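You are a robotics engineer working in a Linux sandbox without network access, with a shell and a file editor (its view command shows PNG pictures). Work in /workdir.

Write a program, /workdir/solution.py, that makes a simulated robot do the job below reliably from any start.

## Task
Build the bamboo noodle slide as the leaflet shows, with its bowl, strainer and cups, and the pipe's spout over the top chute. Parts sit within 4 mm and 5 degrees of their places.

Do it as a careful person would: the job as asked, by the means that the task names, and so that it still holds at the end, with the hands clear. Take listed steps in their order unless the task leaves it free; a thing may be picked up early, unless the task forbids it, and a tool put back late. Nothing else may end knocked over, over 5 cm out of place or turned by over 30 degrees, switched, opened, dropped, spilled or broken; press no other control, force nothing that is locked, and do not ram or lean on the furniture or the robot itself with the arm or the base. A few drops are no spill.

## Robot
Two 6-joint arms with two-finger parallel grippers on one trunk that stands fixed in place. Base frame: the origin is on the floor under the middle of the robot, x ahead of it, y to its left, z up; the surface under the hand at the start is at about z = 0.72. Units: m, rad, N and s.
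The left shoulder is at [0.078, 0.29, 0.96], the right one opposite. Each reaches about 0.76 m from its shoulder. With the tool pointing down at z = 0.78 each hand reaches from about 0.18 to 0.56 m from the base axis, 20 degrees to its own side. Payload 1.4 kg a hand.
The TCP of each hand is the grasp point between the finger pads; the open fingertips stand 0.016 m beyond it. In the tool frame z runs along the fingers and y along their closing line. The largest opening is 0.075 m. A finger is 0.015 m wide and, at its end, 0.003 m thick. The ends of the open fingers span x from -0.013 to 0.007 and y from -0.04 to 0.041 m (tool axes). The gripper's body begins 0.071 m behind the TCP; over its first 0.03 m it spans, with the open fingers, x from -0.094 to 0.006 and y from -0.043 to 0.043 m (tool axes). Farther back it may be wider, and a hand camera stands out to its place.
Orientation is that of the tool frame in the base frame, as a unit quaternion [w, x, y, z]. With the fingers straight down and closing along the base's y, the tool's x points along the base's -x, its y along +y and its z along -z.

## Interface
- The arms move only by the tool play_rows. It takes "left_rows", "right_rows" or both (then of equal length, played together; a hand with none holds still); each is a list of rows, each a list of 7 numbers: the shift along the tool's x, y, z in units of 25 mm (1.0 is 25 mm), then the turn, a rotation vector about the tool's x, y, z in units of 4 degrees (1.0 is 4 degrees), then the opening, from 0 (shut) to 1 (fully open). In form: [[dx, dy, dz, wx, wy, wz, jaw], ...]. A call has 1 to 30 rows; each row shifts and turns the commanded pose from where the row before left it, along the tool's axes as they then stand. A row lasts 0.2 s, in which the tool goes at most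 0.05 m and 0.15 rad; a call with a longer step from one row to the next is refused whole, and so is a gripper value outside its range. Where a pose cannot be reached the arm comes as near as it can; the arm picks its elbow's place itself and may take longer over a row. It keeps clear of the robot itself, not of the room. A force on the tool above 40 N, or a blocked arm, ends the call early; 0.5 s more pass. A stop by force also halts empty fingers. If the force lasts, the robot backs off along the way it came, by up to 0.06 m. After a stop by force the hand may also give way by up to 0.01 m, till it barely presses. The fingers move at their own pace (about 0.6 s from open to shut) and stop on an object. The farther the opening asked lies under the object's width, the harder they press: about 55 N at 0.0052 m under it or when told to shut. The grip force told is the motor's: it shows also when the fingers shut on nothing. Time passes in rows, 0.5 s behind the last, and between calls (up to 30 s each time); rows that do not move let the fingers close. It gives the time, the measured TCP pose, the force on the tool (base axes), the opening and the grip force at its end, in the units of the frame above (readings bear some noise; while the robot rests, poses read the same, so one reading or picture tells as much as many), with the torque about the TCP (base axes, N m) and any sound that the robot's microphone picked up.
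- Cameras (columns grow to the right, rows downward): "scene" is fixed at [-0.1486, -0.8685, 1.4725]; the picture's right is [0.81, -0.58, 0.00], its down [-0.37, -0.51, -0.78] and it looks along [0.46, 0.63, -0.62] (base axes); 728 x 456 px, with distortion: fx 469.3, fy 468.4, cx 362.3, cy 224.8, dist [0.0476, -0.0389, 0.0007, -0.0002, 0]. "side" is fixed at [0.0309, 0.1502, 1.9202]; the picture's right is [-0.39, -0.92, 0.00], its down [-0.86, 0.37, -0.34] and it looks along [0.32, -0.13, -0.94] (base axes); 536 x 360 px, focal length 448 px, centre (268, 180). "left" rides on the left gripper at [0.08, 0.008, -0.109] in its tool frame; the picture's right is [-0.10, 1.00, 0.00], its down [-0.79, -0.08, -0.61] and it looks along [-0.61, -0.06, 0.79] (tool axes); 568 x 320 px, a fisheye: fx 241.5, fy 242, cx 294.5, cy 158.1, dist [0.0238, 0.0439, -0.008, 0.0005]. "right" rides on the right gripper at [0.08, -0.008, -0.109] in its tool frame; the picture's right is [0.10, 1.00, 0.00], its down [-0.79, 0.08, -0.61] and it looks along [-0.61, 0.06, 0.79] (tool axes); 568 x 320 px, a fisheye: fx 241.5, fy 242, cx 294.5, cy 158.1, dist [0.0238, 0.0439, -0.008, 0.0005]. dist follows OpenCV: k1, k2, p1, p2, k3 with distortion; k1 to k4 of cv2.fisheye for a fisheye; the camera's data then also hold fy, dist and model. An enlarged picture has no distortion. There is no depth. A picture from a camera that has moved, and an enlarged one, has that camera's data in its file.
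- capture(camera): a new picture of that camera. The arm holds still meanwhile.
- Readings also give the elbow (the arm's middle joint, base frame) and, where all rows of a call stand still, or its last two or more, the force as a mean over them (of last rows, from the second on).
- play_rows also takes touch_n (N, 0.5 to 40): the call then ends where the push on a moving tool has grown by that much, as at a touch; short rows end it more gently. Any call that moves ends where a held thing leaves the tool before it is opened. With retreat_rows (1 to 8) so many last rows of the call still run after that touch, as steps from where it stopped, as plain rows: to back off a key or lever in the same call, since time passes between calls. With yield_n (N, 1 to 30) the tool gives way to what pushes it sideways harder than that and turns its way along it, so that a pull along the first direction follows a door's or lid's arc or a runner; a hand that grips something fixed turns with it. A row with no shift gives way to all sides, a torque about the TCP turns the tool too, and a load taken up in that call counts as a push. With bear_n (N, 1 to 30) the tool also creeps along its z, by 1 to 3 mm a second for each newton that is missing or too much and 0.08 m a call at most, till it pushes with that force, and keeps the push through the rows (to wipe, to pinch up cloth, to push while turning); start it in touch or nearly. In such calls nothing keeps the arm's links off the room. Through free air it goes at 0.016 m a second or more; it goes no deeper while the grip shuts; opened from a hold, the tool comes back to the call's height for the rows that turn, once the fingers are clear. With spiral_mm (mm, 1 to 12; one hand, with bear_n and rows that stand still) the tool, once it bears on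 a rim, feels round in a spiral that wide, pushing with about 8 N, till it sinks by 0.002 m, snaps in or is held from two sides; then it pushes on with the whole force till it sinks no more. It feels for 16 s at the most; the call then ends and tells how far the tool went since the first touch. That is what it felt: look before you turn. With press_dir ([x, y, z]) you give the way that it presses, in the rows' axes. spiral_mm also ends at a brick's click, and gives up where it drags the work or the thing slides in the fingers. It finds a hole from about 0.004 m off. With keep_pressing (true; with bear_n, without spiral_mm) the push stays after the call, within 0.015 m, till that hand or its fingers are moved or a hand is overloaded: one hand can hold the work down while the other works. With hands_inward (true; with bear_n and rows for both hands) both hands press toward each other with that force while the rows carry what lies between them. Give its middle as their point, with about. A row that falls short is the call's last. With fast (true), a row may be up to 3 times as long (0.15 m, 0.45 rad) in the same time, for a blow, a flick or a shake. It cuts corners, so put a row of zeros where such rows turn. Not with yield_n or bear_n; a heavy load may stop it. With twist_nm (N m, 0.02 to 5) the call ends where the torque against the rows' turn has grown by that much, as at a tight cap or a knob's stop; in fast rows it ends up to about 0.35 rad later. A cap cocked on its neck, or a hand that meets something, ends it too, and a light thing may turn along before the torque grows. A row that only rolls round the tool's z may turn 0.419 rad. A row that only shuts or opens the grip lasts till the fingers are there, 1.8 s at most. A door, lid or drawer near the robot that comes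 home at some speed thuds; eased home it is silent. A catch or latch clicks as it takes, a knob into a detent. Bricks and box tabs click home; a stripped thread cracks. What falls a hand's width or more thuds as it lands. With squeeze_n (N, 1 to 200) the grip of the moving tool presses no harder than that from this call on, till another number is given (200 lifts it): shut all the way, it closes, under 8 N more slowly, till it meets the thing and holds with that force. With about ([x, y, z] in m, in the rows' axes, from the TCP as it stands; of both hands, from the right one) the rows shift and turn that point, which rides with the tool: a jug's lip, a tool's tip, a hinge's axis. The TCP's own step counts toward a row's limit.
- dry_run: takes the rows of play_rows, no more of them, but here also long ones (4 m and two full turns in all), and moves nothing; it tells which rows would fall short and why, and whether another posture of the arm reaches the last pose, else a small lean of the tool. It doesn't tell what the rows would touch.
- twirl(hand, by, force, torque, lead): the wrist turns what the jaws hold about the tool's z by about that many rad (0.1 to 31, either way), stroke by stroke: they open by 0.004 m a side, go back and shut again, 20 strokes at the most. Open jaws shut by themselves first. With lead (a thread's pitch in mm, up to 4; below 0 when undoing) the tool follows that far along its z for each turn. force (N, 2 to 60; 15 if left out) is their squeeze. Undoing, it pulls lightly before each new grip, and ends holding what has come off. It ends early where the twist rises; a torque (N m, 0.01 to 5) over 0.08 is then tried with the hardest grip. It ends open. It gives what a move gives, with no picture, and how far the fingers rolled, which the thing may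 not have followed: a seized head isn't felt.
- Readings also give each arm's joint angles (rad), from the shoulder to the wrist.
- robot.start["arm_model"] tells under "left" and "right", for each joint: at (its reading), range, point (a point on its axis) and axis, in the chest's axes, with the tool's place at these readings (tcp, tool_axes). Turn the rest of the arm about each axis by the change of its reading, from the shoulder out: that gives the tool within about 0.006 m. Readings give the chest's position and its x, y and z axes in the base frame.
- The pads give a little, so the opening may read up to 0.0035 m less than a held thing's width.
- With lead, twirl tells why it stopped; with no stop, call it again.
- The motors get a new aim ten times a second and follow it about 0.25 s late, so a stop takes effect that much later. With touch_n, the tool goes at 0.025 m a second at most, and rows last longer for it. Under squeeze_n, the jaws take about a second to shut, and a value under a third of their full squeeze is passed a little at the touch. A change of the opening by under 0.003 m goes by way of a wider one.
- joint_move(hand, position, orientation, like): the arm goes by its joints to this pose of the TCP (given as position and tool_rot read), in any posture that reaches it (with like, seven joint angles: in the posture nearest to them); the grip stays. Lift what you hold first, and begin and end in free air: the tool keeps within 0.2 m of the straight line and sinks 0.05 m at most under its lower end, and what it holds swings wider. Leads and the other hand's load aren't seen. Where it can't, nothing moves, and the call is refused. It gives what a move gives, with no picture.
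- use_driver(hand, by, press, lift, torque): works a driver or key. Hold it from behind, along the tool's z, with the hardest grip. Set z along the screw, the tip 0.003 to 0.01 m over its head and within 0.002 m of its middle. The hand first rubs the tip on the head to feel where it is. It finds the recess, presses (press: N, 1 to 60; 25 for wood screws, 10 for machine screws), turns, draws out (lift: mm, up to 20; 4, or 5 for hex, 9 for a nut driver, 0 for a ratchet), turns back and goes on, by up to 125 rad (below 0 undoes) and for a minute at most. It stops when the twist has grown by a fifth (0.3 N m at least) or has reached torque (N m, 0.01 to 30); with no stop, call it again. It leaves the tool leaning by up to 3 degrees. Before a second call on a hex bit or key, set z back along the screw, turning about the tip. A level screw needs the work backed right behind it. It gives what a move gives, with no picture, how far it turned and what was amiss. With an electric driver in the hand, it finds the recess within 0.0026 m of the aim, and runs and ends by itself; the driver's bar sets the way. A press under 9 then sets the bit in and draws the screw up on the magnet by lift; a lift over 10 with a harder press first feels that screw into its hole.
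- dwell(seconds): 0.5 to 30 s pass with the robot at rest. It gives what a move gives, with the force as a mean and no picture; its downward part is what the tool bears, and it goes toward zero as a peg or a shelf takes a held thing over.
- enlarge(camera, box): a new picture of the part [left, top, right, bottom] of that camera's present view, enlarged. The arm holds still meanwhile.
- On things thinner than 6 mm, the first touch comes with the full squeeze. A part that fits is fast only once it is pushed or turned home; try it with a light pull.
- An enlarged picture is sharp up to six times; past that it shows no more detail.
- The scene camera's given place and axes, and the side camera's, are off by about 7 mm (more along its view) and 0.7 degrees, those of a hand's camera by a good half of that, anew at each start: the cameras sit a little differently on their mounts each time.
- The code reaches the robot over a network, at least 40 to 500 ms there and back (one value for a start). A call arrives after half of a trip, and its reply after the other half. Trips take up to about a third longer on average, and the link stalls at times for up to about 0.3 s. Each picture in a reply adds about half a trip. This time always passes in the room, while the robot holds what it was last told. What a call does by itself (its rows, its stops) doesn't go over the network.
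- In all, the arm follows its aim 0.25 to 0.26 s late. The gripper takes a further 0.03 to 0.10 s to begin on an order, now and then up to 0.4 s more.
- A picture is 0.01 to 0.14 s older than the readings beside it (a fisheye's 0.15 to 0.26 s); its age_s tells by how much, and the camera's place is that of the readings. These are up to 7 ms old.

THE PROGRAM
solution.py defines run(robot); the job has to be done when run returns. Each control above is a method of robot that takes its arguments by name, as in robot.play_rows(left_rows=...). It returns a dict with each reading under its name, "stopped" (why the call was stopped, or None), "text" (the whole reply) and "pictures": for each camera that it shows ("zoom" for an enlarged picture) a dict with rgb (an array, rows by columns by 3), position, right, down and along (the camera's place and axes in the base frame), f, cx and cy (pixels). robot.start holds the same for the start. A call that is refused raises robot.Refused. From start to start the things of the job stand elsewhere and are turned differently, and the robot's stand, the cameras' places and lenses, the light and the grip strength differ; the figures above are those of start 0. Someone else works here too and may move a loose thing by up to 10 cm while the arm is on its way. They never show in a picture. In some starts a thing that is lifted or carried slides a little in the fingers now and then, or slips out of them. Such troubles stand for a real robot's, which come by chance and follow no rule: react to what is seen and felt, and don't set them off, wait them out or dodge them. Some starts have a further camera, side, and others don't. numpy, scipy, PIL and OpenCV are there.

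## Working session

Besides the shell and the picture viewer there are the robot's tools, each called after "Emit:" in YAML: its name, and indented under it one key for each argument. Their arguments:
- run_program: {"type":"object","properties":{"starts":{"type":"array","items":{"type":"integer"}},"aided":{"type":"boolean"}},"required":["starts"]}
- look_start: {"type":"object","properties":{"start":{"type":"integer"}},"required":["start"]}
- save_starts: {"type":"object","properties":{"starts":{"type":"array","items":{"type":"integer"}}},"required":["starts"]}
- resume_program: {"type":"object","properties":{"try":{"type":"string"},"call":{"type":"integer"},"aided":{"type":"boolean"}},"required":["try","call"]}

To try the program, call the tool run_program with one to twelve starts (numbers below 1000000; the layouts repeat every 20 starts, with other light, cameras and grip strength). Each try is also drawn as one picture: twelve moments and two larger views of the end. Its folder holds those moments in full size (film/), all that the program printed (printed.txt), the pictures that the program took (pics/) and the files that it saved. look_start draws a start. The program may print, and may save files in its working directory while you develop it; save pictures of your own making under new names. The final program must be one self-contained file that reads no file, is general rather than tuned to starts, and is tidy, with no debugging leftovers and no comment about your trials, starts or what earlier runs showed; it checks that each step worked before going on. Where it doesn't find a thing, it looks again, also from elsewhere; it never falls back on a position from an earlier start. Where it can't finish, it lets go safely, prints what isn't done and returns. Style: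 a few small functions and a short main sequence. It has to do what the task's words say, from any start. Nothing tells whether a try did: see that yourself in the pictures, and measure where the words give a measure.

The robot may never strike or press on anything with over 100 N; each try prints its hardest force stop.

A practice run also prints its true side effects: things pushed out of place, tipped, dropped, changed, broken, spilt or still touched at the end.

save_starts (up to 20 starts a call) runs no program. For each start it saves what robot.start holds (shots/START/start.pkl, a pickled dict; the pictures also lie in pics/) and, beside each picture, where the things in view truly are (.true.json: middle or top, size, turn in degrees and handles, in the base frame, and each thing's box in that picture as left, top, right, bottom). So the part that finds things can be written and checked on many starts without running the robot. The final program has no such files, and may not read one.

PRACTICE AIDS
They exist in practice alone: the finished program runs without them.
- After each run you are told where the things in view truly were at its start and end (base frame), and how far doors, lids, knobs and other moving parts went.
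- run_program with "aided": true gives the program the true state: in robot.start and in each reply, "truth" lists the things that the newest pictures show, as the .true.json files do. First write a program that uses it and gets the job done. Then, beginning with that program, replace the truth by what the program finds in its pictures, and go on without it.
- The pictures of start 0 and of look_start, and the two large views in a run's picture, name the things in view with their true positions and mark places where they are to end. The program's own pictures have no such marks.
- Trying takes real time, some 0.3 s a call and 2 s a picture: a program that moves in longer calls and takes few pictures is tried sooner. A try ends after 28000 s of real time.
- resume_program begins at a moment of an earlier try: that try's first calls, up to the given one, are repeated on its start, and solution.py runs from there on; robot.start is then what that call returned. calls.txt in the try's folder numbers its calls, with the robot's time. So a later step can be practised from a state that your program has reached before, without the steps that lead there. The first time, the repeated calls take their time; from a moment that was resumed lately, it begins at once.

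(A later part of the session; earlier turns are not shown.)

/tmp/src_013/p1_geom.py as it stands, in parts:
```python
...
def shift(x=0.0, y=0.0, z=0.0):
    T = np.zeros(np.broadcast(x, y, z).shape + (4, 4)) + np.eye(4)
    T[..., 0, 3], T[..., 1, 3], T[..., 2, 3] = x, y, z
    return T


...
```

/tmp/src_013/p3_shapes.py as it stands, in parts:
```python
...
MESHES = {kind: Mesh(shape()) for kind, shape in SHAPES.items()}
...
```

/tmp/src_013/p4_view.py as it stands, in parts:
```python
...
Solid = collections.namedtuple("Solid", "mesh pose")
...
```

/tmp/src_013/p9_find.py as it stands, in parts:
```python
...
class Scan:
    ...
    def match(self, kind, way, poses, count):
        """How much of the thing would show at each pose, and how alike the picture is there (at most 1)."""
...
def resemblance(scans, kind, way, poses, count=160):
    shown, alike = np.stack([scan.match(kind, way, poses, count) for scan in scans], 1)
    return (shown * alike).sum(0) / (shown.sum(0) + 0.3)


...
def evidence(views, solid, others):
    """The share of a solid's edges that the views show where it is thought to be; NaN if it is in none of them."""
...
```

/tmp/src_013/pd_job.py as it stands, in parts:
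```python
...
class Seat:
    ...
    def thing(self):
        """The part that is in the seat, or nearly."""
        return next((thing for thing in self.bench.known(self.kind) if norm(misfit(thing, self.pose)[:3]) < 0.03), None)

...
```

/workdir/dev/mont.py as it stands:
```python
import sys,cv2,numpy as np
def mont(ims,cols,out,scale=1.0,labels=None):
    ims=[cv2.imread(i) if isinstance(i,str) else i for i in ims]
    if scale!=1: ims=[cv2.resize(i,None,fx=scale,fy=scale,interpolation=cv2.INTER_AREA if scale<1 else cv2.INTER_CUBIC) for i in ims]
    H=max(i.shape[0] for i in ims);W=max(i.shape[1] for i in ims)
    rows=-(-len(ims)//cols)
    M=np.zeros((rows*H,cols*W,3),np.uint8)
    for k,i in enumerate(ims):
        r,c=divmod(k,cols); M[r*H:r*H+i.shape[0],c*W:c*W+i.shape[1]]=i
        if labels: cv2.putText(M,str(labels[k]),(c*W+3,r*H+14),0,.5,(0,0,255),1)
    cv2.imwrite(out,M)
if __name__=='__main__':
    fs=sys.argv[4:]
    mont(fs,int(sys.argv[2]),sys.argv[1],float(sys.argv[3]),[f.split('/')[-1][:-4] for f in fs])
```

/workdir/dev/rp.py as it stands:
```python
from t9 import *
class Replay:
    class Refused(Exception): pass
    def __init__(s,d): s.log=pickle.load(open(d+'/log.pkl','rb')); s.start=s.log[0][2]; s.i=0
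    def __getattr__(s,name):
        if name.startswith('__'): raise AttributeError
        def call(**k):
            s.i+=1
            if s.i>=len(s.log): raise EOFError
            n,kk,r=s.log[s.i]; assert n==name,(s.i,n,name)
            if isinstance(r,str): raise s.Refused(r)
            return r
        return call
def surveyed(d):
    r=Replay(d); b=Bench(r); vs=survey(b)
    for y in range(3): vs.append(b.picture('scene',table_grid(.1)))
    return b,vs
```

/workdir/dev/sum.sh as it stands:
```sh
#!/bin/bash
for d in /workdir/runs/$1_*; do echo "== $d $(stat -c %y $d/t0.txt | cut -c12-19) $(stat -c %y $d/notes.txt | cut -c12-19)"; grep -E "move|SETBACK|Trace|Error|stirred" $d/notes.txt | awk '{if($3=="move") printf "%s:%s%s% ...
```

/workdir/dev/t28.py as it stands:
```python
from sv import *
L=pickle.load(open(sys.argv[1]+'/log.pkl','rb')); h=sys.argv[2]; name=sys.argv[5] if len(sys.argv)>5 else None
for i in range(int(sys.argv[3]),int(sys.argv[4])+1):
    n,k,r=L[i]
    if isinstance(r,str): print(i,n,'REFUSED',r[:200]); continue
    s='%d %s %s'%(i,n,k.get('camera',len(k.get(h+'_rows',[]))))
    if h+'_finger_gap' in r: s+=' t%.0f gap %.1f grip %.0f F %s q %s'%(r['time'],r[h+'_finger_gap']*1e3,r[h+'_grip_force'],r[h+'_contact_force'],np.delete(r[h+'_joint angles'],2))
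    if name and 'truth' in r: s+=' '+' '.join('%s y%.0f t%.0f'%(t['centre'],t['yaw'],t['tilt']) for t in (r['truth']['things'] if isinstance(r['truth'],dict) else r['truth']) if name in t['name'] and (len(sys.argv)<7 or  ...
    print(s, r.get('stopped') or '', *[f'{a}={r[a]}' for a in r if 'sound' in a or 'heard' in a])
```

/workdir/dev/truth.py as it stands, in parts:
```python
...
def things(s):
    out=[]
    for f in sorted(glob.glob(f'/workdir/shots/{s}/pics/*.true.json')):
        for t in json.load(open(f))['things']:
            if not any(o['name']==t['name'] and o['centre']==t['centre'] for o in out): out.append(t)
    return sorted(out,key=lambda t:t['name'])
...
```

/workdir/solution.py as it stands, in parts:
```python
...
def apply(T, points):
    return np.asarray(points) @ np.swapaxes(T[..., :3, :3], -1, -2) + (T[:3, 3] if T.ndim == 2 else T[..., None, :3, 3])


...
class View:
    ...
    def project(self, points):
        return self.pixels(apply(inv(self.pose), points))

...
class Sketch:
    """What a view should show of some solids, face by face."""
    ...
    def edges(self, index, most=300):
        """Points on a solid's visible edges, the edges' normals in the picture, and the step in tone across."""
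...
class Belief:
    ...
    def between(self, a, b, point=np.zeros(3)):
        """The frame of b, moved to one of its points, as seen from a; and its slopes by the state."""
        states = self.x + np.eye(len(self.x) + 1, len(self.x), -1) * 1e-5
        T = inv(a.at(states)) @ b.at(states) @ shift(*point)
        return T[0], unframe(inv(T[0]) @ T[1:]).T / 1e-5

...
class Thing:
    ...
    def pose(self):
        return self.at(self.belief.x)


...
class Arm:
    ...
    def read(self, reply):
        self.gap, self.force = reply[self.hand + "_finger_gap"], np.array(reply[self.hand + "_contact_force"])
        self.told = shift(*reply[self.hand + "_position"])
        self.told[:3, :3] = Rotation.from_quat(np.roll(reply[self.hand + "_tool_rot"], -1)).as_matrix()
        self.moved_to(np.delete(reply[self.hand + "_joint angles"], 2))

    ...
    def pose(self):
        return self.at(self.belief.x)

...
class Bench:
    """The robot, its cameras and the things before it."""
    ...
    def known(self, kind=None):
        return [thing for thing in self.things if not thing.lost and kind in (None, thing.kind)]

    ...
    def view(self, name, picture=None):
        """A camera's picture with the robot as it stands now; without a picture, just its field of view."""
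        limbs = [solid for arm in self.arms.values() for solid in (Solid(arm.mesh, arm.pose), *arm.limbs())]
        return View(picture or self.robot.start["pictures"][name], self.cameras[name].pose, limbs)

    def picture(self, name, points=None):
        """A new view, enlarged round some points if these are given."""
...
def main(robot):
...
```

View /workdir/v/a.png

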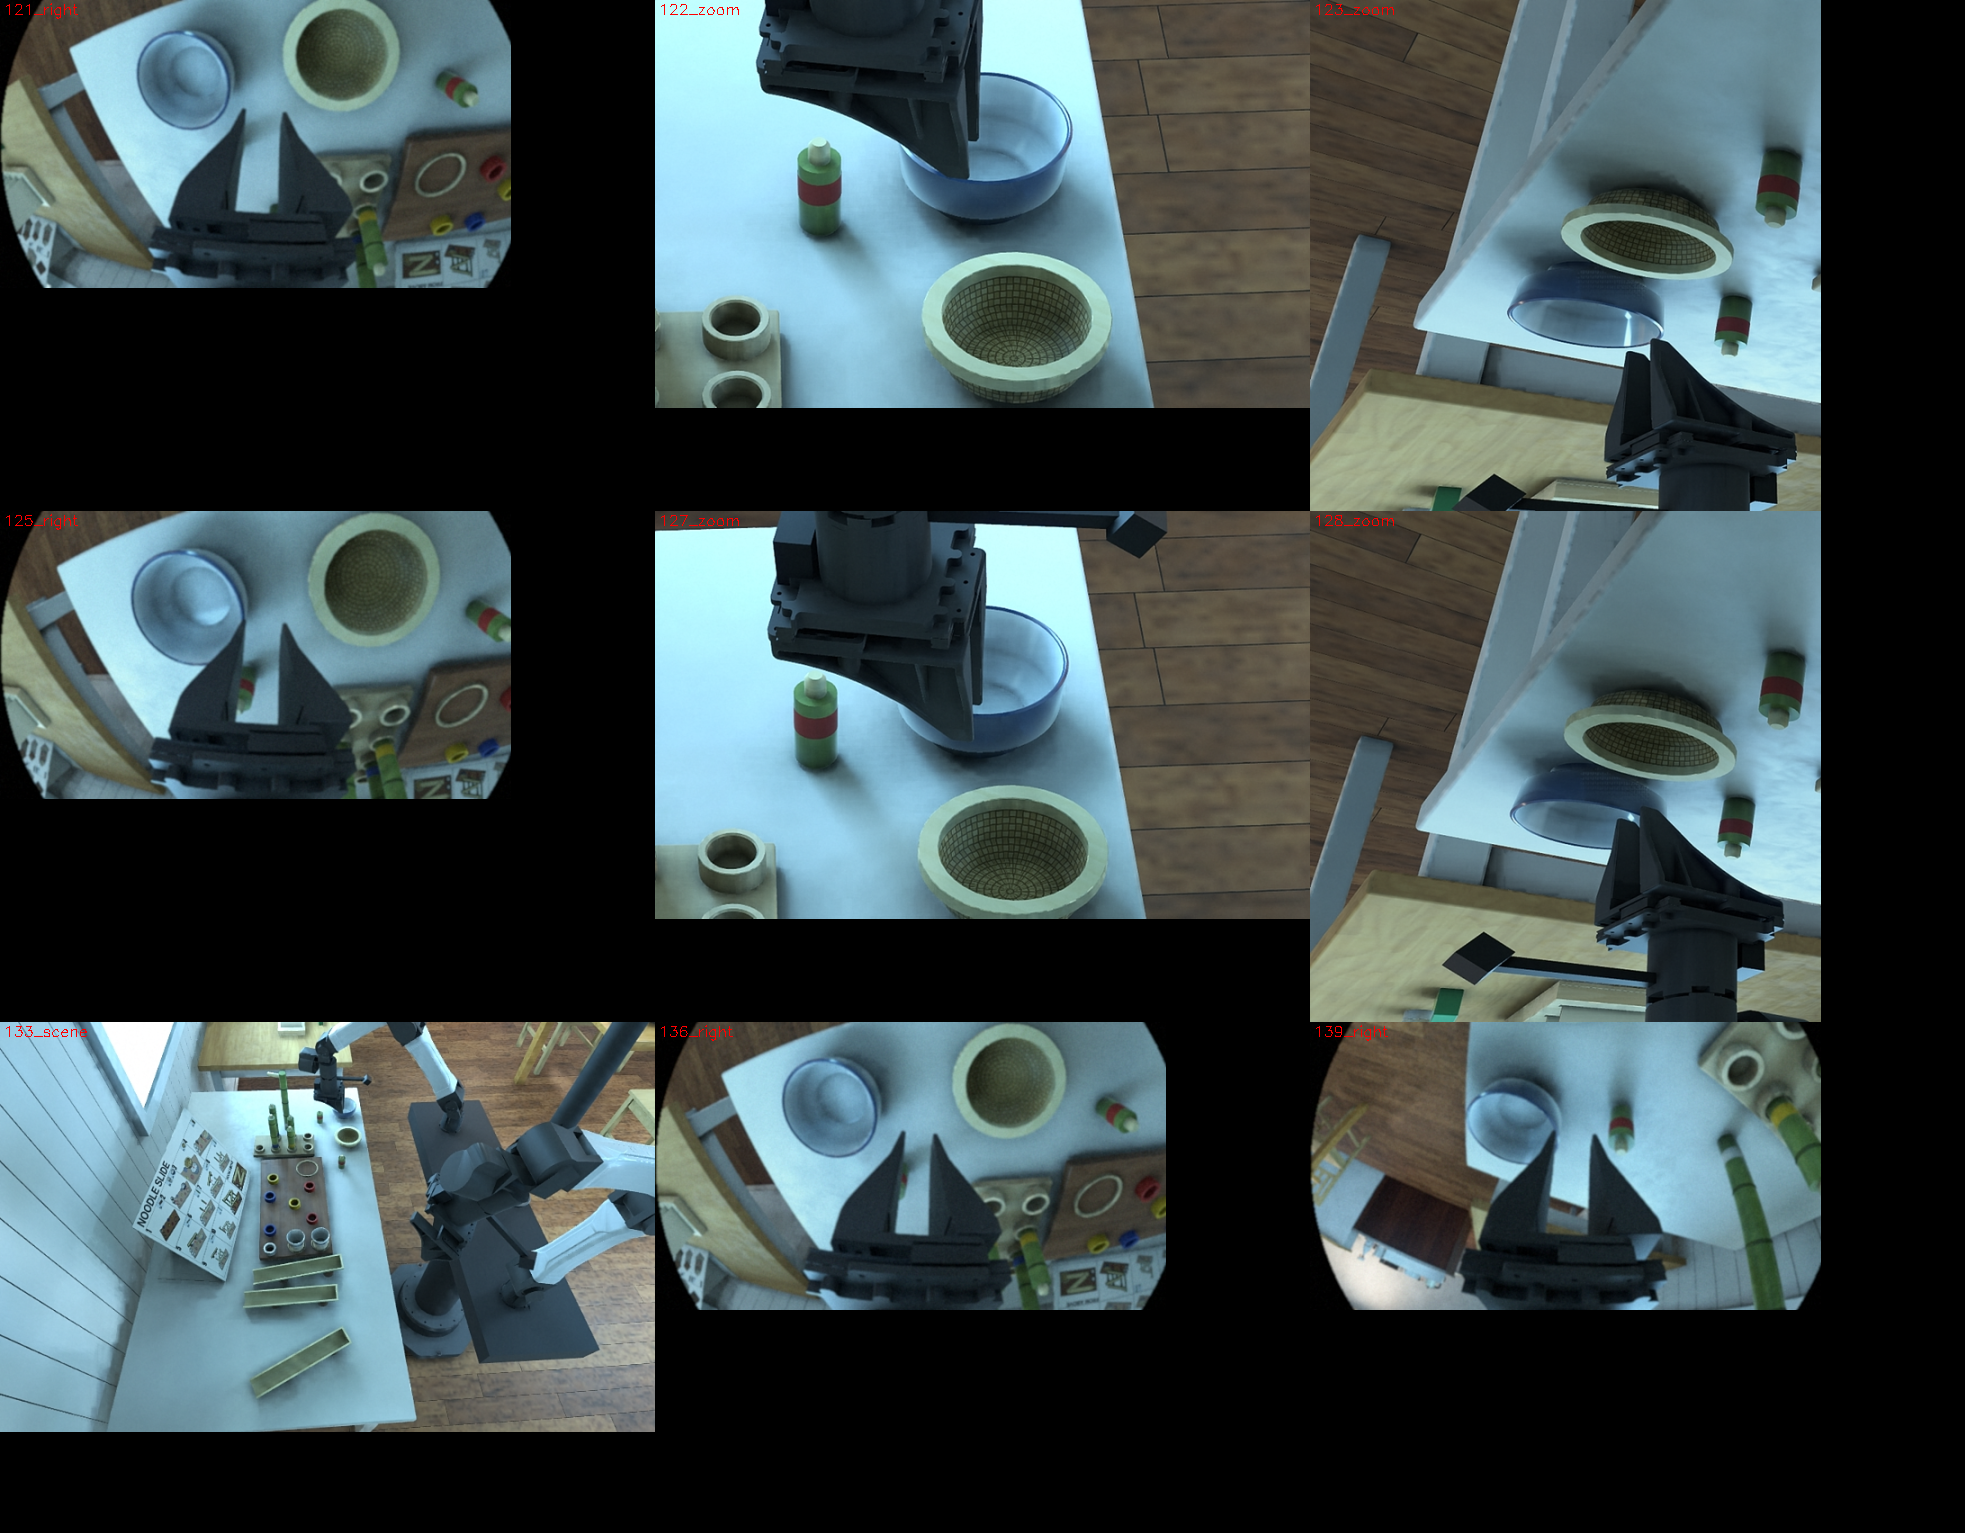

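```bash
cd /workdir; cat dev/t22.py dev/t9.py dev/sv.py | head -120; sed -n '1,32p' runs/014_start23/notes.txt; cat dev/truth.py | head -30
```

```text
from rp import *
import sv
r=Replay(sys.argv[1]); b=Bench(r)
for arm in b.arms.values(): arm.travel([arm.joints() - [0, 0.25, 0, 0, 0, 0], PARKED])
_seek=sv.seek; _ev=sv.evidence; _c=sv.candidates
def ev(views,solid,others):
    e=_ev(views,solid,others)
    if solid.mesh is MESHES['leaflet']: print('   leaflet',solid.pose[:3,3],np.degrees(yaw_of(solid.pose)).round(1),'ev',e)
    return e
def cand(bench,scans,kind,*a,**k):
    c=_c(bench,scans,kind,*a,**k)
    if kind=='leaflet': print([(round(s,2),p[:2,3].round(3)) for s,p in c])
    return c
def seek(bench,views,thing):
    t=time.time(); _seek(bench,views,thing); print(r.i,thing.kind,thing.lost,'' if thing.lost else thing.pose[:3,3],'%.1fs'%(time.time()-t),flush=True); sv.V=views
sv.seek=seek; sv.evidence=ev; sv.candidates=cand
take_stock(b)
L=b.things[10]
if not L.lost: mont([overlay(v,[L]) for v in sv.V],4,'/workdir/v/m.png',.7)
from sv import *
KEY={'noodle':'base','short':'red','medium':'yellow','tall':'blue','bamboo water':'pipe','white':'cup','blue':'bowl','woven':'strainer','bamboo chute':'chute','cane':'holder'}
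def true_poses(ts):
    out=[]
    for t in ts:
        m=[v for k,v in KEY.items() if t['name'].startswith(k)]
        if not m: continue
        m=m[0]; T=shift(*t['centre'][:2],t['foot_top_z'][0])@turn(2,np.radians(t['yaw']))
        if m=='pipe': T=T@shift(-.0225)
        if t['tilt']>60: T=shift(*t['centre'])@turn(2,np.radians(t['yaw']))@turn(0,np.pi/2*(-1 if t['yaw']==4 else 1))@shift(z=-.028)
        out.append((m,T))
    return out
class Dummy:
    Refused=KeyError
    def __init__(s,n): s.start=pickle.load(open(f'/workdir/shots/{n}/start.pkl','rb'))
def synth(view,solids):
    sk=Sketch(view,solids); return np.clip(sk.colour[sk.faces],0,255).astype('u1')[:,:,::-1].copy()
def overlay(view,solids,k=1,which=None):
    im=cv2.resize(view.picture['rgb'][:,:,::-1],None,fx=k,fy=k,interpolation=cv2.INTER_CUBIC); sk=Sketch(view,solids)
    for i in range(len(solids)):
        p,n,s=sk.edges(i,3000)
        for u in view.project(apply(solids[i].pose,p)): cv2.circle(im,tuple(np.round((u+.5)*k-.5).astype(int)),int(k>=2),(255,0,255),-1)
    return im
if __name__=='__main__':
    b=Bench(Dummy(3))
    for m,T in true_poses(things(3)): b.add(m,T,np.zeros(6))
    def Q(q1,q2,q3,tilt,q5,q6): return np.array([q1,q2,q3,np.pi-tilt-q2-q3,np.pi/2+q5,q6])
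    ims=[]
    for q in[Q(0,-.25,1.55,.5,.25,-.6),Q(-.2,.35,1.0,.35,-.2,1.3),Q(.15,.45,.85,.45,-.1,-1.7),Q(.75,.1,1.25,.4,-.45,.3),Q(.5,-.1,1.35,.5,.3,.9)]:
        for h in('right','left'):
            a=b.arms[h]; a.reading=q.copy(); a.command=q.copy()
        for h in('right','left'):
            a=b.arms[h]; P=np.concatenate([apply(s.pose,s.mesh.quads).reshape(-1,3) for s in a.limbs()[2:]+[a]])
            print(h,q.round(2),a.pose[:3,3].round(2),'low %.3f ymax %.2f'%(P[:,2].min(),abs(P[:,1]).max()),'slack %.2f'%a.slack(q))
            v=b.view(h); v.blockers=v.blockers[:9] if h=='left' else v.blockers[9:]; ims.append(synth(v,b.things))
    mont(ims,4,'/workdir/v/m.png',.8)
import json,pickle,glob,sys,os,time
sys.path.insert(0,'/workdir/dev')
for _f in sorted(glob.glob('/workdir/src/p?_*.py')): exec(compile(open(_f).read(),_f,'exec'))
from mont import mont
from truth import things
np.set_printoptions(precision=4,suppress=True,linewidth=190)
6 7s    see left hand 0.73
6 7s    see right hand 0.83
6 7s    see scene base 0.73
6 7s    see scene base 0.72
6 7s    see side base 0.69
6 7s    see left base 0.59
6 7s    see right base 0.55
8 12s    see left base 0.64
10 19s    see left base 0.73
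13 27s    see left base 0.55
15 32s    see left base 0.62
18 37s    see right base 0.61
20 44s    see right base 0.61
22 50s    see right base 0.58
24 53s    see right base 0.60
31 56s    see left hand 0.70
31 56s    see right hand 0.67
31 56s    see scene base 0.75
31 56s    see side base 0.70
31 56s    see left base 0.61
31 56s    see right base 0.60
33 106s    see left base 0.69
35 112s    see left base 0.72
37 117s    see left base 0.69
39 121s    see left base 0.75
42 129s    see right base 0.57
44 133s    see right base 0.61
46 139s    see right base 0.58
49 149s    see right base 0.66
50 155s move cup left 1.46 [-1.4 0.2 43.3 | 9.0 159.6 -1.6] True
53 168s    see left cup 0.66
55 172s    see left cup 0.53
import json,glob,sys
def things(s):
    out=[]
    for f in sorted(glob.glob(f'/workdir/shots/{s}/pics/*.true.json')):
        for t in json.load(open(f))['things']:
            if not any(o['name']==t['name'] and o['centre']==t['centre'] for o in out): out.append(t)
    return sorted(out,key=lambda t:t['name'])
if __name__=='__main__':
    import pickle
    for s in range(20):
        d=pickle.load(open(f'/workdir/shots/{s}/start.pkl','rb'))
        print('--',s,list(d['pictures']),d['left_position'],d['right_position'],d['chest position'], d['pictures']['scene']['position'])
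        for t in things(s): print('  ',t['name'][:14].ljust(14),t['centre'],t['size'],t['yaw'],t['tilt'],t['foot_top_z'],{k:v for k,v in t.items() if k not in('name','centre','size','yaw','tilt','foot_top_z','box')} or '')
```

```bash
cd /workdir/dev; cat > again.py <<'EOF'
"""again(run, n): replays a run with its own solution.py up to (not incl.) call n; gives module, bench, frames' locals, log."""
import pickle, sys, types, numpy as np, cv2, time
from mont import mont
np.set_printoptions(precision=4,suppress=True,linewidth=190)
class Replay:
    class Refused(Exception): pass
    def __init__(s,d,n): s.log=pickle.load(open(d+'/log.pkl','rb')); s.start=s.log[0][2]; s.i=0; s.n=n
    def __getattr__(s,name):
        if name.startswith('__'): raise AttributeError
        def call(**k):
            if s.i+1>=min(s.n,len(s.log)): raise EOFError
            s.i+=1
            n,kk,r=s.log[s.i]; assert n==name,(s.i,n,name)
            if isinstance(r,str): raise s.Refused(r)
            return r
        return call
def load(run):
    d='/workdir/runs/'+run; m=types.ModuleType('m'); exec(compile(open(d+'/solution.py').read(),d+'/solution.py','exec'),m.__dict__); return m
def again(run,n,patch=None):
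    m=load(run); r=Replay('/workdir/runs/'+run,n); m.note=lambda *a:None; loc={}
    if patch: patch(m,r)
    try: m.main(r)
    except EOFError:
        tb=sys.exc_info()[2]
        while tb: loc.update(tb.tb_frame.f_locals); tb=tb.tb_next
    return m,loc.get('bench'),loc,r
def truth(r,i=None):
    for k in range(r.i if i is None else i,-1,-1):
        x=r.log[k][2]
        if isinstance(x,dict) and 'truth' in x: return x['truth']['things'] if isinstance(x['truth'],dict) else x['truth']
def overlay(m,view,solids,k=1,n=None):
    im=cv2.resize(view.picture['rgb'][:,:,::-1],None,fx=k,fy=k,interpolation=cv2.INTER_CUBIC); sk=m.Sketch(view,solids)
    for i in range(n or len(solids)):
        p,_,s=sk.edges(i,3000)
        for u in view.project(m.apply(solids[i].pose,p)): cv2.circle(im,tuple(np.round((u+.5)*k-.5).astype(int)),int(k>=3),(255,0,255),-1)
    return im
EOF
cat > t30.py <<'EOF'
from again import *
ims=[]
def patch(m,r):
    L=m.Bench.learn
    def learn(self,name,view,things):
        if r.i>=99:
            ims.append(overlay(m,view,[*things,*[t for t in self.known() if t not in things]],1))
            t=things[0]; T,J=self.belief.between(self.cameras[name],t)
            print(r.i,name,t.pose[:3,3],'sd rel',np.sqrt(np.diag(J@self.belief.P@J.T)),'sd own',np.sqrt(np.diag(self.belief.P)[t.slot]))
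        s=L(self,name,view,things)
        if r.i>=99: print('   ->',s.values(),things[0].pose[:3,3],self.arms['right'].pose[:3,3])
        return s
    m.Bench.learn=learn
m,b,loc,r=again('014_start23',106,patch)
for t in b.things: print(t.kind,t.lost,t.pose[:3,3])
for t in truth(r,0): print(t['name'],t['centre'])
mont(ims,3,'/workdir/v/a.png',.9)
EOF
OMP_NUM_THREADS=1 python t30.py
```

```text
99 right [ 0.3943 -0.5036  0.72  ] sd rel [0.0063 0.0052 0.0022 0.0088 0.0092 0.0531] sd own [0.004  0.004  0.001  0.007  0.007  0.0524]
   -> dict_values([np.float32(0.12612988)]) [ 0.3943 -0.5036  0.72  ] [ 0.409  -0.4516  0.8217]
100 scene [ 0.3943 -0.5036  0.72  ] sd rel [0.0057 0.005  0.0025 0.0077 0.0079 0.0527] sd own [0.004  0.004  0.001  0.007  0.007  0.0524]
   -> dict_values([np.float32(0.56181526)]) [ 0.3929 -0.5142  0.7207] [ 0.4106 -0.4465  0.8216]
101 left [ 0.3929 -0.5142  0.7207] sd rel [0.0053 0.0032 0.0042 0.0069 0.008  0.0336] sd own [0.0029 0.0027 0.001  0.0048 0.0056 0.033 ]
   -> dict_values([np.float32(0.60868186)]) [ 0.3929 -0.5143  0.7208] [ 0.4106 -0.4465  0.8216]
103 right [ 0.3929 -0.5143  0.7208] sd rel [0.0031 0.0027 0.0023 0.0066 0.0076 0.0311] sd own [0.0029 0.0027 0.001  0.0039 0.0047 0.0304]
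   -> dict_values([np.float32(0.18411578)]) [ 0.3929 -0.5143  0.7208] [ 0.4045 -0.4657  0.7873]
104 scene [ 0.3929 -0.5143  0.7208] sd rel [0.0005 0.0025 0.002  0.0039 0.0052 0.0303] sd own [0.0029 0.0027 0.001  0.0039 0.0047 0.0304]
   -> dict_values([np.float32(0.66876554)]) [ 0.3928 -0.5146  0.7207] [ 0.4044 -0.4656  0.7873]
105 left [ 0.3928 -0.5146  0.7207] sd rel [0.0005 0.002  0.0009 0.0035 0.0051 0.0245] sd own [0.0028 0.0027 0.0009 0.0036 0.0044 0.0247]
   -> dict_values([np.float32(0.629293)]) [ 0.3928 -0.5146  0.7207] [ 0.4044 -0.4657  0.7873]
base False [ 0.5864 -0.0873  0.72  ]
chute False [0.5681 0.4099 0.72  ]
chute False [0.5944 0.2452 0.72  ]
chute False [0.5743 0.1618 0.72  ]
strainer False [ 0.3848 -0.3854  0.72  ]
yellow False [ 0.5872 -0.3953  0.734 ]
yellow False [ 0.5903 -0.3389  0.734 ]
blue False [ 0.6499 -0.341   0.734 ]
blue False [ 0.6467 -0.3973  0.734 ]
holder False [ 0.6212 -0.3697  0.72  ]
leaflet False [ 0.7626 -0.0577  0.72  ]
pipe False [ 0.6065 -0.4661  0.72  ]
bowl False [ 0.3928 -0.5146  0.7207]
red False [ 0.4188 -0.2603  0.72  ]
red False [ 0.4831 -0.5026  0.72  ]
cup False [0.5061 0.0739 0.7386]
cup False [0.5783 0.0774 0.7389]
noodle slide base [0.586, -0.105, 0.737]
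short red banded post [0.416, -0.27, 0.748]
short red banded post [0.48, -0.514, 0.748]
bamboo chute [0.574, 0.153, 0.748]
medium yellow banded post [0.589, -0.35, 0.787]
medium yellow banded post [0.588, -0.408, 0.787]
bamboo chute [0.595, 0.231, 0.748]
tall blue banded post [0.647, -0.352, 0.812]
tall blue banded post [0.646, -0.41, 0.812]
bamboo chute [0.569, 0.397, 0.748]
bamboo water pipe [0.625, -0.489, 0.838]
blue drip bowl [0.387, -0.539, 0.741]
woven strainer [0.382, -0.395, 0.737]
white dipping cup [0.38, 0.057, 0.745]
white dipping cup [0.372, -0.088, 0.745]
cane holder [0.617, -0.38, 0.734]
```

View /workdir/v/a.png

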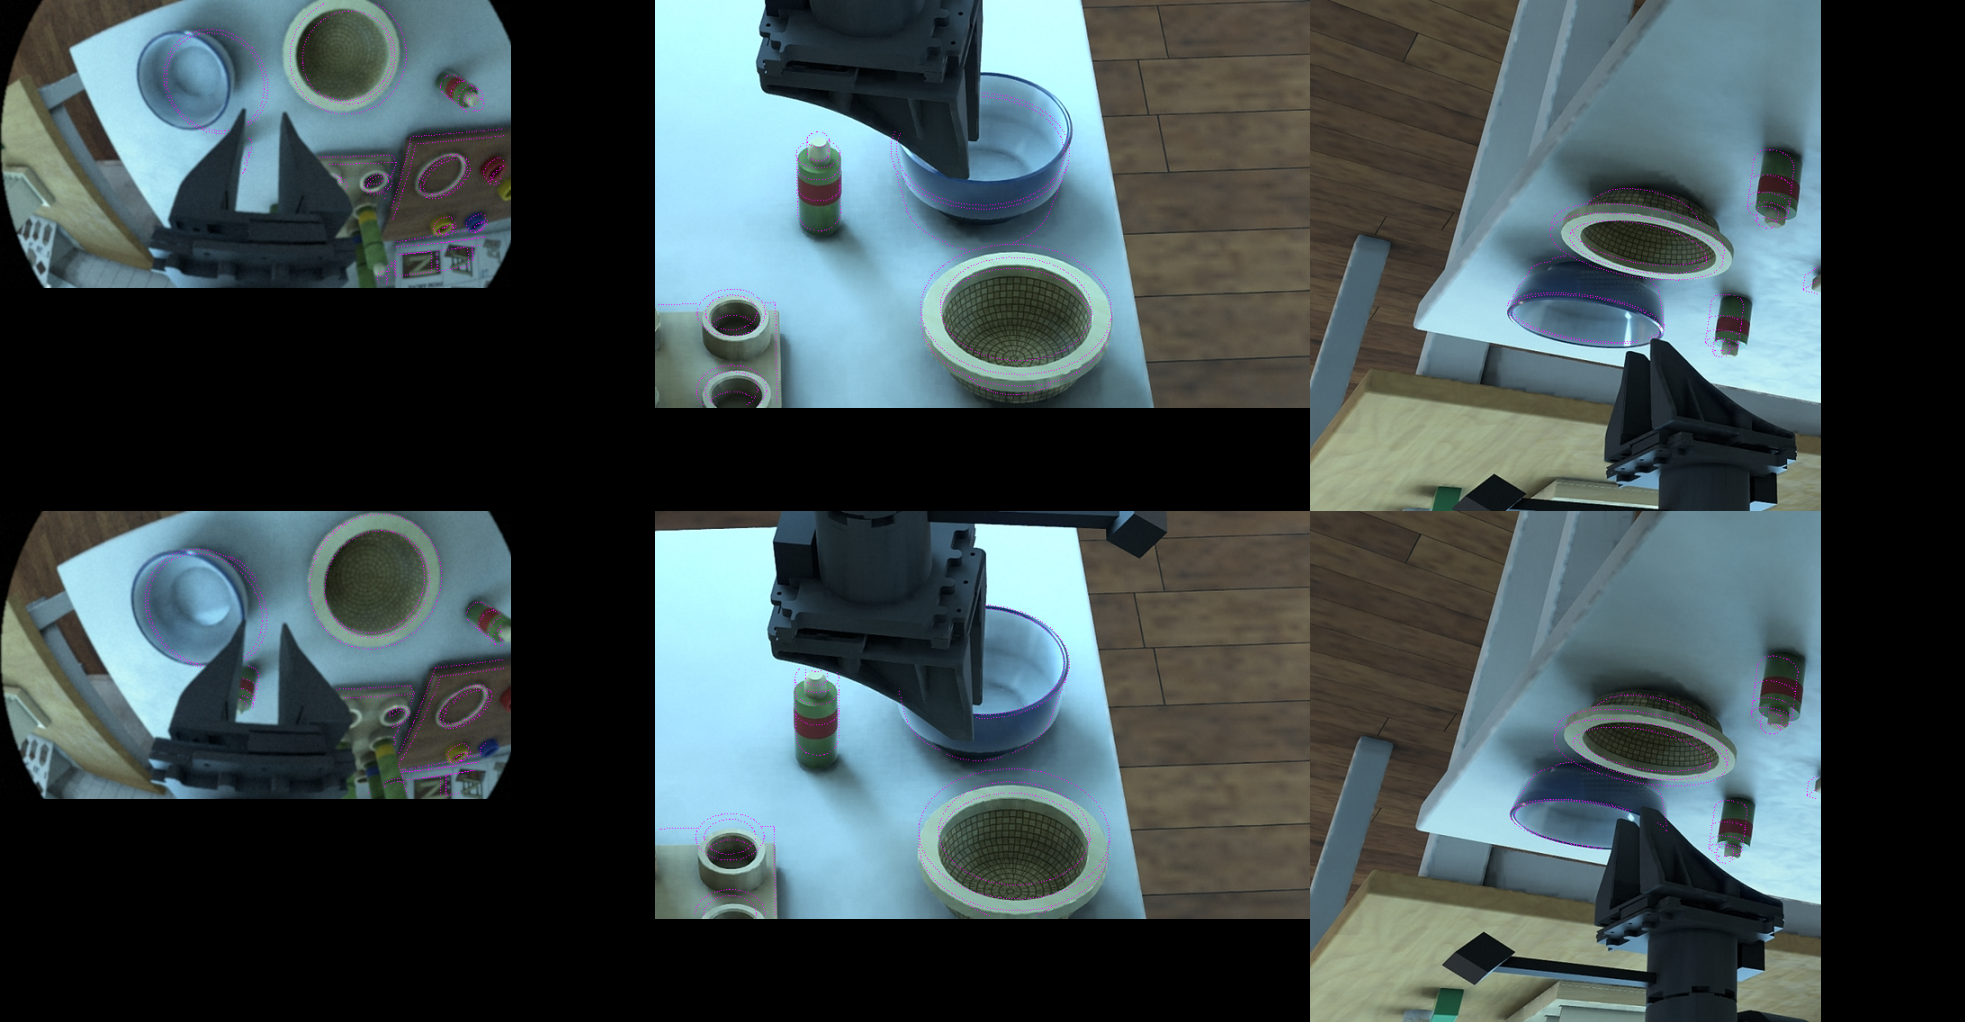

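```bash
cd /workdir/dev; cat > t31.py <<'EOF'
from again import *
ims=[]
def patch(m,r):
    S=m.seek; C=m.candidates
    def cand(bench,scans,kind,*a,**k):
        c=C(bench,scans,kind,*a,**k)
        if kind=='bowl':
            for s,p in c: print('  cand',round(s,2),p[:3,3],[round(float(m.evidence([sc.view],m.Solid(m.MESHES[kind],p),bench.known())),2) for sc in scans])
            p=m.shift(.389,-.528,.72); print(' true',m.resemblance(scans,kind,0,p[None]),[round(float(m.evidence([sc.view],m.Solid(m.MESHES[kind],p),bench.known())),2) for sc in scans])
            print([tuple(np.round(sc.match(kind,0,p[None],160),2).ravel().tolist()) for sc in scans])
            print([tuple(np.round(sc.match(kind,0,c[0][1][None],160),2).ravel().tolist()) for sc in scans])
            print('on table',bench.table.find_simplex(p[:2,3]))
            ims[:]=[overlay(m,sc.view,[m.Solid(m.MESHES[kind],c[0][1])]) for sc in scans]
        return c
    def seek(bench,views,thing):
        S(bench,views,thing); print(r.i,thing.kind,thing.lost,'' if thing.lost else thing.pose[:3,3])
    m.seek=seek; m.candidates=cand
m,b,loc,r=again('014_start23',51,patch)
mont(ims,4,'/workdir/v/a.png',.7)
EOF
OMP_NUM_THREADS=1 python t31.py
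```

```text
25 chute False [0.5681 0.4099 0.72  ]
25 chute False [0.5944 0.2452 0.72  ]
25 chute False [0.5743 0.1618 0.72  ]
25 strainer False [ 0.3848 -0.3854  0.72  ]
25 yellow False [ 0.5872 -0.3953  0.734 ]
25 yellow False [ 0.5903 -0.3389  0.734 ]
25 blue False [ 0.6499 -0.341   0.734 ]
25 blue False [ 0.6467 -0.3973  0.734 ]
25 holder True 
25 leaflet False [ 0.7626 -0.0577  0.72  ]
27 pipe False [ 0.6065 -0.4661  0.72  ]
  cand 0.4 [ 0.3943 -0.5036  0.72  ] [0.86, 0.31, 0.88, nan, 0.83, 0.38, nan, 0.76, 0.18, 0.33, 0.29, 0.23]
  cand 0.26 [ 0.3883 -0.4804  0.72  ] [0.34, 0.2, 0.8, nan, 0.63, 0.32, nan, 0.32, 0.19, 0.1, 0.23, 0.1]
  cand 0.2 [ 0.3763 -0.0736  0.72  ] [0.34, 0.19, 0.14, 0.16, 0.11, 0.08, 0.26, 0.13, 0.2, 0.08, 0.17, 0.06]
  cand 0.2 [ 0.4527 -0.5112  0.72  ] [0.23, 0.21, 0.56, nan, 0.34, 0.26, nan, 0.4, 0.09, 0.13, 0.16, 0.19]
  cand 0.19 [ 0.4482 -0.5054  0.72  ] [0.18, 0.25, 0.57, nan, 0.33, 0.28, nan, 0.29, 0.11, 0.1, 0.17, 0.26]
 true [0.5368] [0.72, 0.52, 0.92, nan, 0.8, 0.66, nan, 0.88, 0.51, 0.59, 0.65, 0.73]
[(1.0, 0.23), (0.57, 0.46), (0.82, 0.45), (0.0, 0.0), (1.0, 0.57), (1.0, 0.7), (0.0, 0.0), (0.83, 0.75), (1.0, 0.59), (1.0, 0.56), (1.0, 0.67), (0.0, 0.0)]
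[(0.81, 0.54), (0.26, 0.31), (0.75, 0.63), (0.0, 0.0), (0.81, 0.45), (0.87, 0.46), (0.0, 0.0), (0.73, 0.49), (1.0, 0.26), (1.0, 0.29), (0.98, 0.36), (0.01, 0.38)]
on table -1
27 bowl False [ 0.3943 -0.5036  0.72  ]
27 red False [ 0.4188 -0.2603  0.72  ]
27 red False [ 0.4831 -0.5026  0.72  ]
27 cup False [ 0.3716 -0.0782  0.72  ]
27 cup False [0.38   0.0658 0.72  ]
50 holder False [ 0.6212 -0.3697  0.72  ]
```

View /workdir/v/a.png

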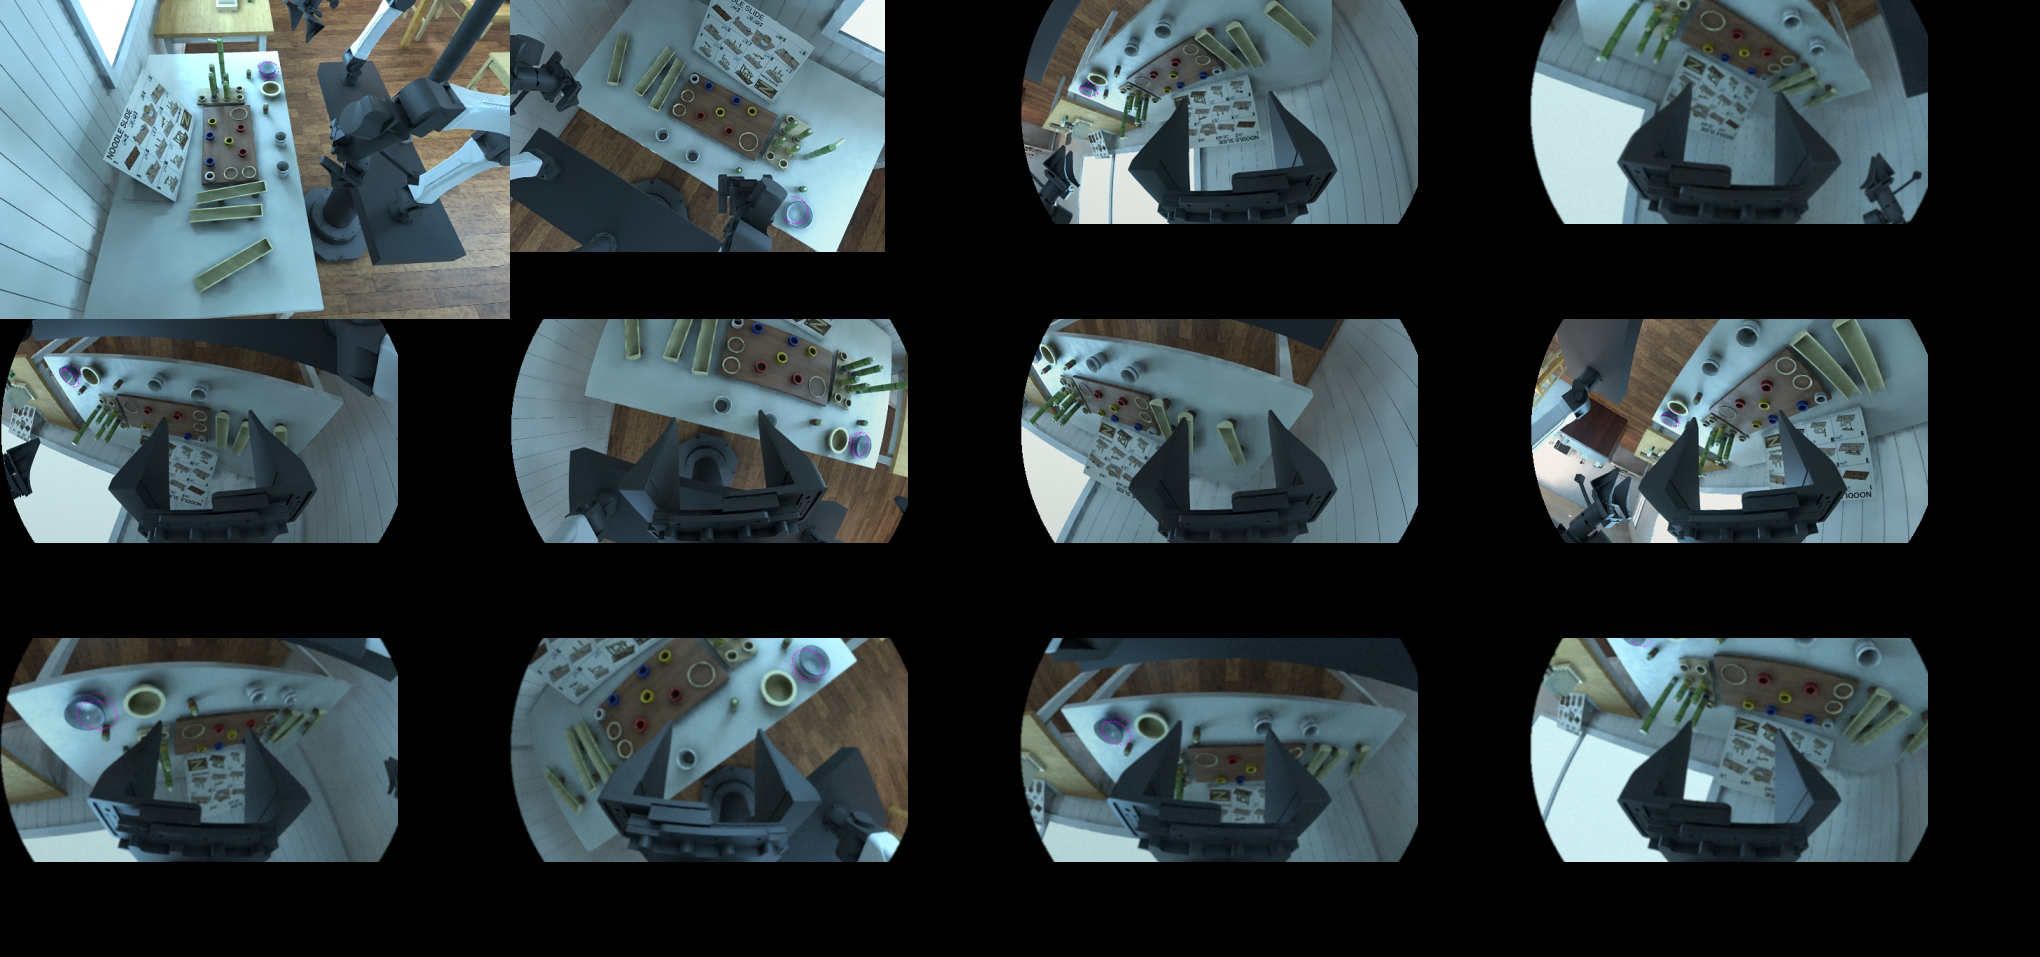

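```bash
cd /workdir; awk '$1>=539' runs/014_start34/notes.txt | cut -c1-200; cd dev; python t28.py ../runs/014_start34 left 540 600 pipe | awk '{print $1,$2,$3,$(NF-4),$(NF-3),$(NF-2),$(NF-1),$NF}' | uniq -f3
```

```text
539 1308s    see left base 0.74 blue 0.63 chute 0.92
539 1308s released chute [-0.2 -0.8 -0.4 | 0.3 0.3 0.1]
539 1308s move pipe right 5.92 [-2.3 -2.3 168.2 | -41.0 100.3 30.7] False
543 1325s    see right pipe 0.83
545 1329s    see right pipe 0.70
547 1332s    see right pipe 0.80
548 1335s at grasp [-1.6 -0.4 -0.5 | 0.1 -0.2 -0.1]
549 1336s gap 0.0229
551 1339s in hand pipe 3 0.612 0.612
551 1339s    see right pipe 0.61
551 1339s slid [-0.7 0.6 0.1 | 0.1 -1.1 0.2]
554 1349s in hand pipe 2 0.639 0.639
554 1349s    see right pipe 0.64
554 1349s slid [-0.1 -0.6 -0.1 | -0.3 -1.6 0.1]
556 1353s    see right pipe 0.61
557 1355s set pipe [3.3 1.7 3.6 | 0.6 -0.6 -0.3] [-0.3  0.4  3.1]
560 1359s    see right pipe 0.94
560 1359s released pipe [0.1 -0.8 2.1 | 1.0 -0.5 0.4]
560 1359s move pipe left 1.77 [-2.6 -1.4 221.4 | -29.1 116.3 17.1] True
564 1370s    see left pipe 0.92
566 1374s    see left pipe 0.92
568 1377s    see left pipe 0.91
569 1380s at grasp [0.7 0.9 1.0 | 0.1 0.1 -0.1]
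570 1381s gap 0.0229
572 1384s in hand pipe 1 0.768 0.768
572 1384s    see left pipe 0.77
572 1384s slid [0.3 -0.4 0.6 | 0.4 -3.1 -0.5]
574 1390s in hand pipe 1 0.714 0.714
574 1390s    see left base 0.50 yellow 0.71 blue 0.91 pipe 0.72
574 1390s slid [-0.1 0.3 0.3 | 1.5 1.7 0.4]
576 1394s    see left base 0.45 yellow 0.71 yellow 0.60 blue 0.80 blue 0.88 pipe 0.70
577 1394s    see side base 0.73 blue 0.73 blue 0.75 pipe 0.46
578 1394s    see right base 0.69 blue 0.67 blue 0.68 pipe 0.65
578 1394s ran up pipe [-11.3 -5.3 24.7 | -1.3 2.5 -0.1] [ 1 -5  0 -4 -3  0] [ 8 25 14 24 14 13]
580 1398s    see left yellow 0.81 blue 0.80 pipe 0.70
581 1398s    see side base 0.71 blue 0.78 blue 0.76 pipe 0.45
582 1398s    see right base 0.64 yellow 0.55 blue 0.69 blue 0.70 pipe 0.69
582 1398s ran up pipe [-1.6 1.1 23.4 | 0.1 0.1 0.2] [ 1 -4 -1 -2 -6 -2] [ 8 25 14 23 14 13]
583 1402s lowered pipe [1.2 0.4 -0.8 | 0.0 -0.4 -0.4] [1.8 0.5 5.1]
584 1402s    see left base 0.50 yellow 0.79 yellow 0.62 blue 1.00 blue 0.82 pipe 0.64
584 1402s seen down pipe [1.9 0.2 -0.3 | 0.1 -0.6 -0.3]
587 1406s    see left base 0.31 yellow 0.77 yellow 0.57 blue 0.75 blue 0.77 pipe 0.73
588 1406s    see side base 0.69 blue 0.70 blue 0.73 pipe 0.49
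589 1406s    see right base 0.66 yellow 0.82 blue 0.70 blue 0.63 pipe 0.85
589 1406s released pipe [0.1 0.5 -0.5 | -0.1 -0.1 1.4]
594 1411s    see scene base 0.40 cup 0.60 bowl 0.60 strainer 0.90 chute 0.90 chute 0.74 blue 0.74 blue 0.69 chute 0.90 pipe 0.62
594 1411s    see right base 0.57 cup 0.69 cup 0.36 bowl 0.55 strainer 0.86 red 0.68 red 0.60 chute 0.75 yellow 0.69 yellow 0.80 chute 0.70 blue 0.81 blue 0.64 chute 0.84 pipe 0.86
594 1411s    see left base 0.44 cup 0.74 cup 0.73 bowl 0.77 strainer 0.88 red 0.69 red 0.64 chute 0.80 chute 0.57 blue 0.68 blue 0.69 chute 0.79 pipe 0.58
594 1411s    see side base 0.43 cup 0.72 cup 0.76 strainer 0.74 chute 0.91 yellow 0.58 chute 0.82 blue 0.76 chute 0.86 pipe 0.41
594 1411s final cup 0.724 [-1.0 0.2 -0.3 | 0.2 -0.3 -0.0]
594 1411s final cup 0.661 [-0.4 0.1 -0.8 | 0.1 -0.5 0.0]
594 1411s final bowl 0.676 [0.0 -0.4 -0.2 | -0.1 -0.0 0.0]
594 1411s final strainer 0.868 [0.1 0.2 0.1 | -0.2 0.1 0.0]
594 1411s final red 0.719 [0.2 -0.2 -0.4 | 0.3 0.0 0.0]
594 1411s final red 0.62 [0.3 -0.2 -0.3 | 0.3 -0.1 -0.0]
594 1411s final chute 0.851 [0.5 0.2 -0.6 | 0.1 -0.2 -0.0]
594 1411s final yellow 0.624 [-0.3 -0.3 -0.5 | -0.2 0.0 -0.0]
594 1411s final yellow 0.586 [-0.1 -0.1 0.0 | 0.0 -0.0 0.0]
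594 1411s final chute 0.712 [0.4 -0.4 -1.1 | -0.1 -0.0 0.1]
594 1411s final blue 0.746 [-0.1 -0.1 -0.6 | -0.1 -0.2 0.0]
594 1411s final blue 0.713 [0.0 -0.7 -0.4 | -0.1 -0.1 -0.0]
594 1411s final chute 0.852 [-0.3 -0.3 -0.8 | -0.0 -0.1 0.1]
594 1411s final pipe 0.617 [-0.5 0.6 -0.8 | -0.2 -0.0 1.4]
540 play_rows 26 [0.687, -0.395, 0.838] y-79 t0
549 play_rows 0 [0.688, -0.395, 0.838] y-79 t0
550 play_rows 0 [0.683, -0.395, 0.859] y-79 t2
551 capture right [0.683, -0.395, 0.859] y-78 t2
552 play_rows 0 [0.585, 0.113, 1.084] y-10 t16
553 play_rows 0 [0.53, 0.196, 0.869] y4 t2
555 play_rows 0 [0.532, 0.189, 0.84] y3 t4
557 play_rows 0 [0.537, 0.193, 0.838] y3 t2
558 play_rows 0 [0.536, 0.189, 0.838] y3 t0
559 play_rows 0 [0.535, 0.189, 0.838] y3 t0
570 play_rows 1 [0.535, 0.191, 0.838] y8 t0
571 play_rows 11 [0.531, 0.194, 0.873] y8 t1
573 play_rows 28 [0.598, 0.074, 0.889] y-80 t5
575 play_rows 11 [0.604, 0.071, 0.88] y-78 t3
579 play_rows 12 [0.608, 0.066, 0.88] y-78 t0
582 enlarge right [0.608, 0.066, 0.879] y-78 t0
583 play_rows 13 [0.607, 0.065, 0.856] y-78 t0
584 capture left [0.607, 0.065, 0.856] y-79 t0
585 play_rows 1 [0.607, 0.065, 0.856] y-78 t0Traceback (most recent call last):
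  File "/workdir/dev/t28.py", line 4, in <module>
    n,k,r=L[i]
          ~^^^
IndexError: list index out of range
```

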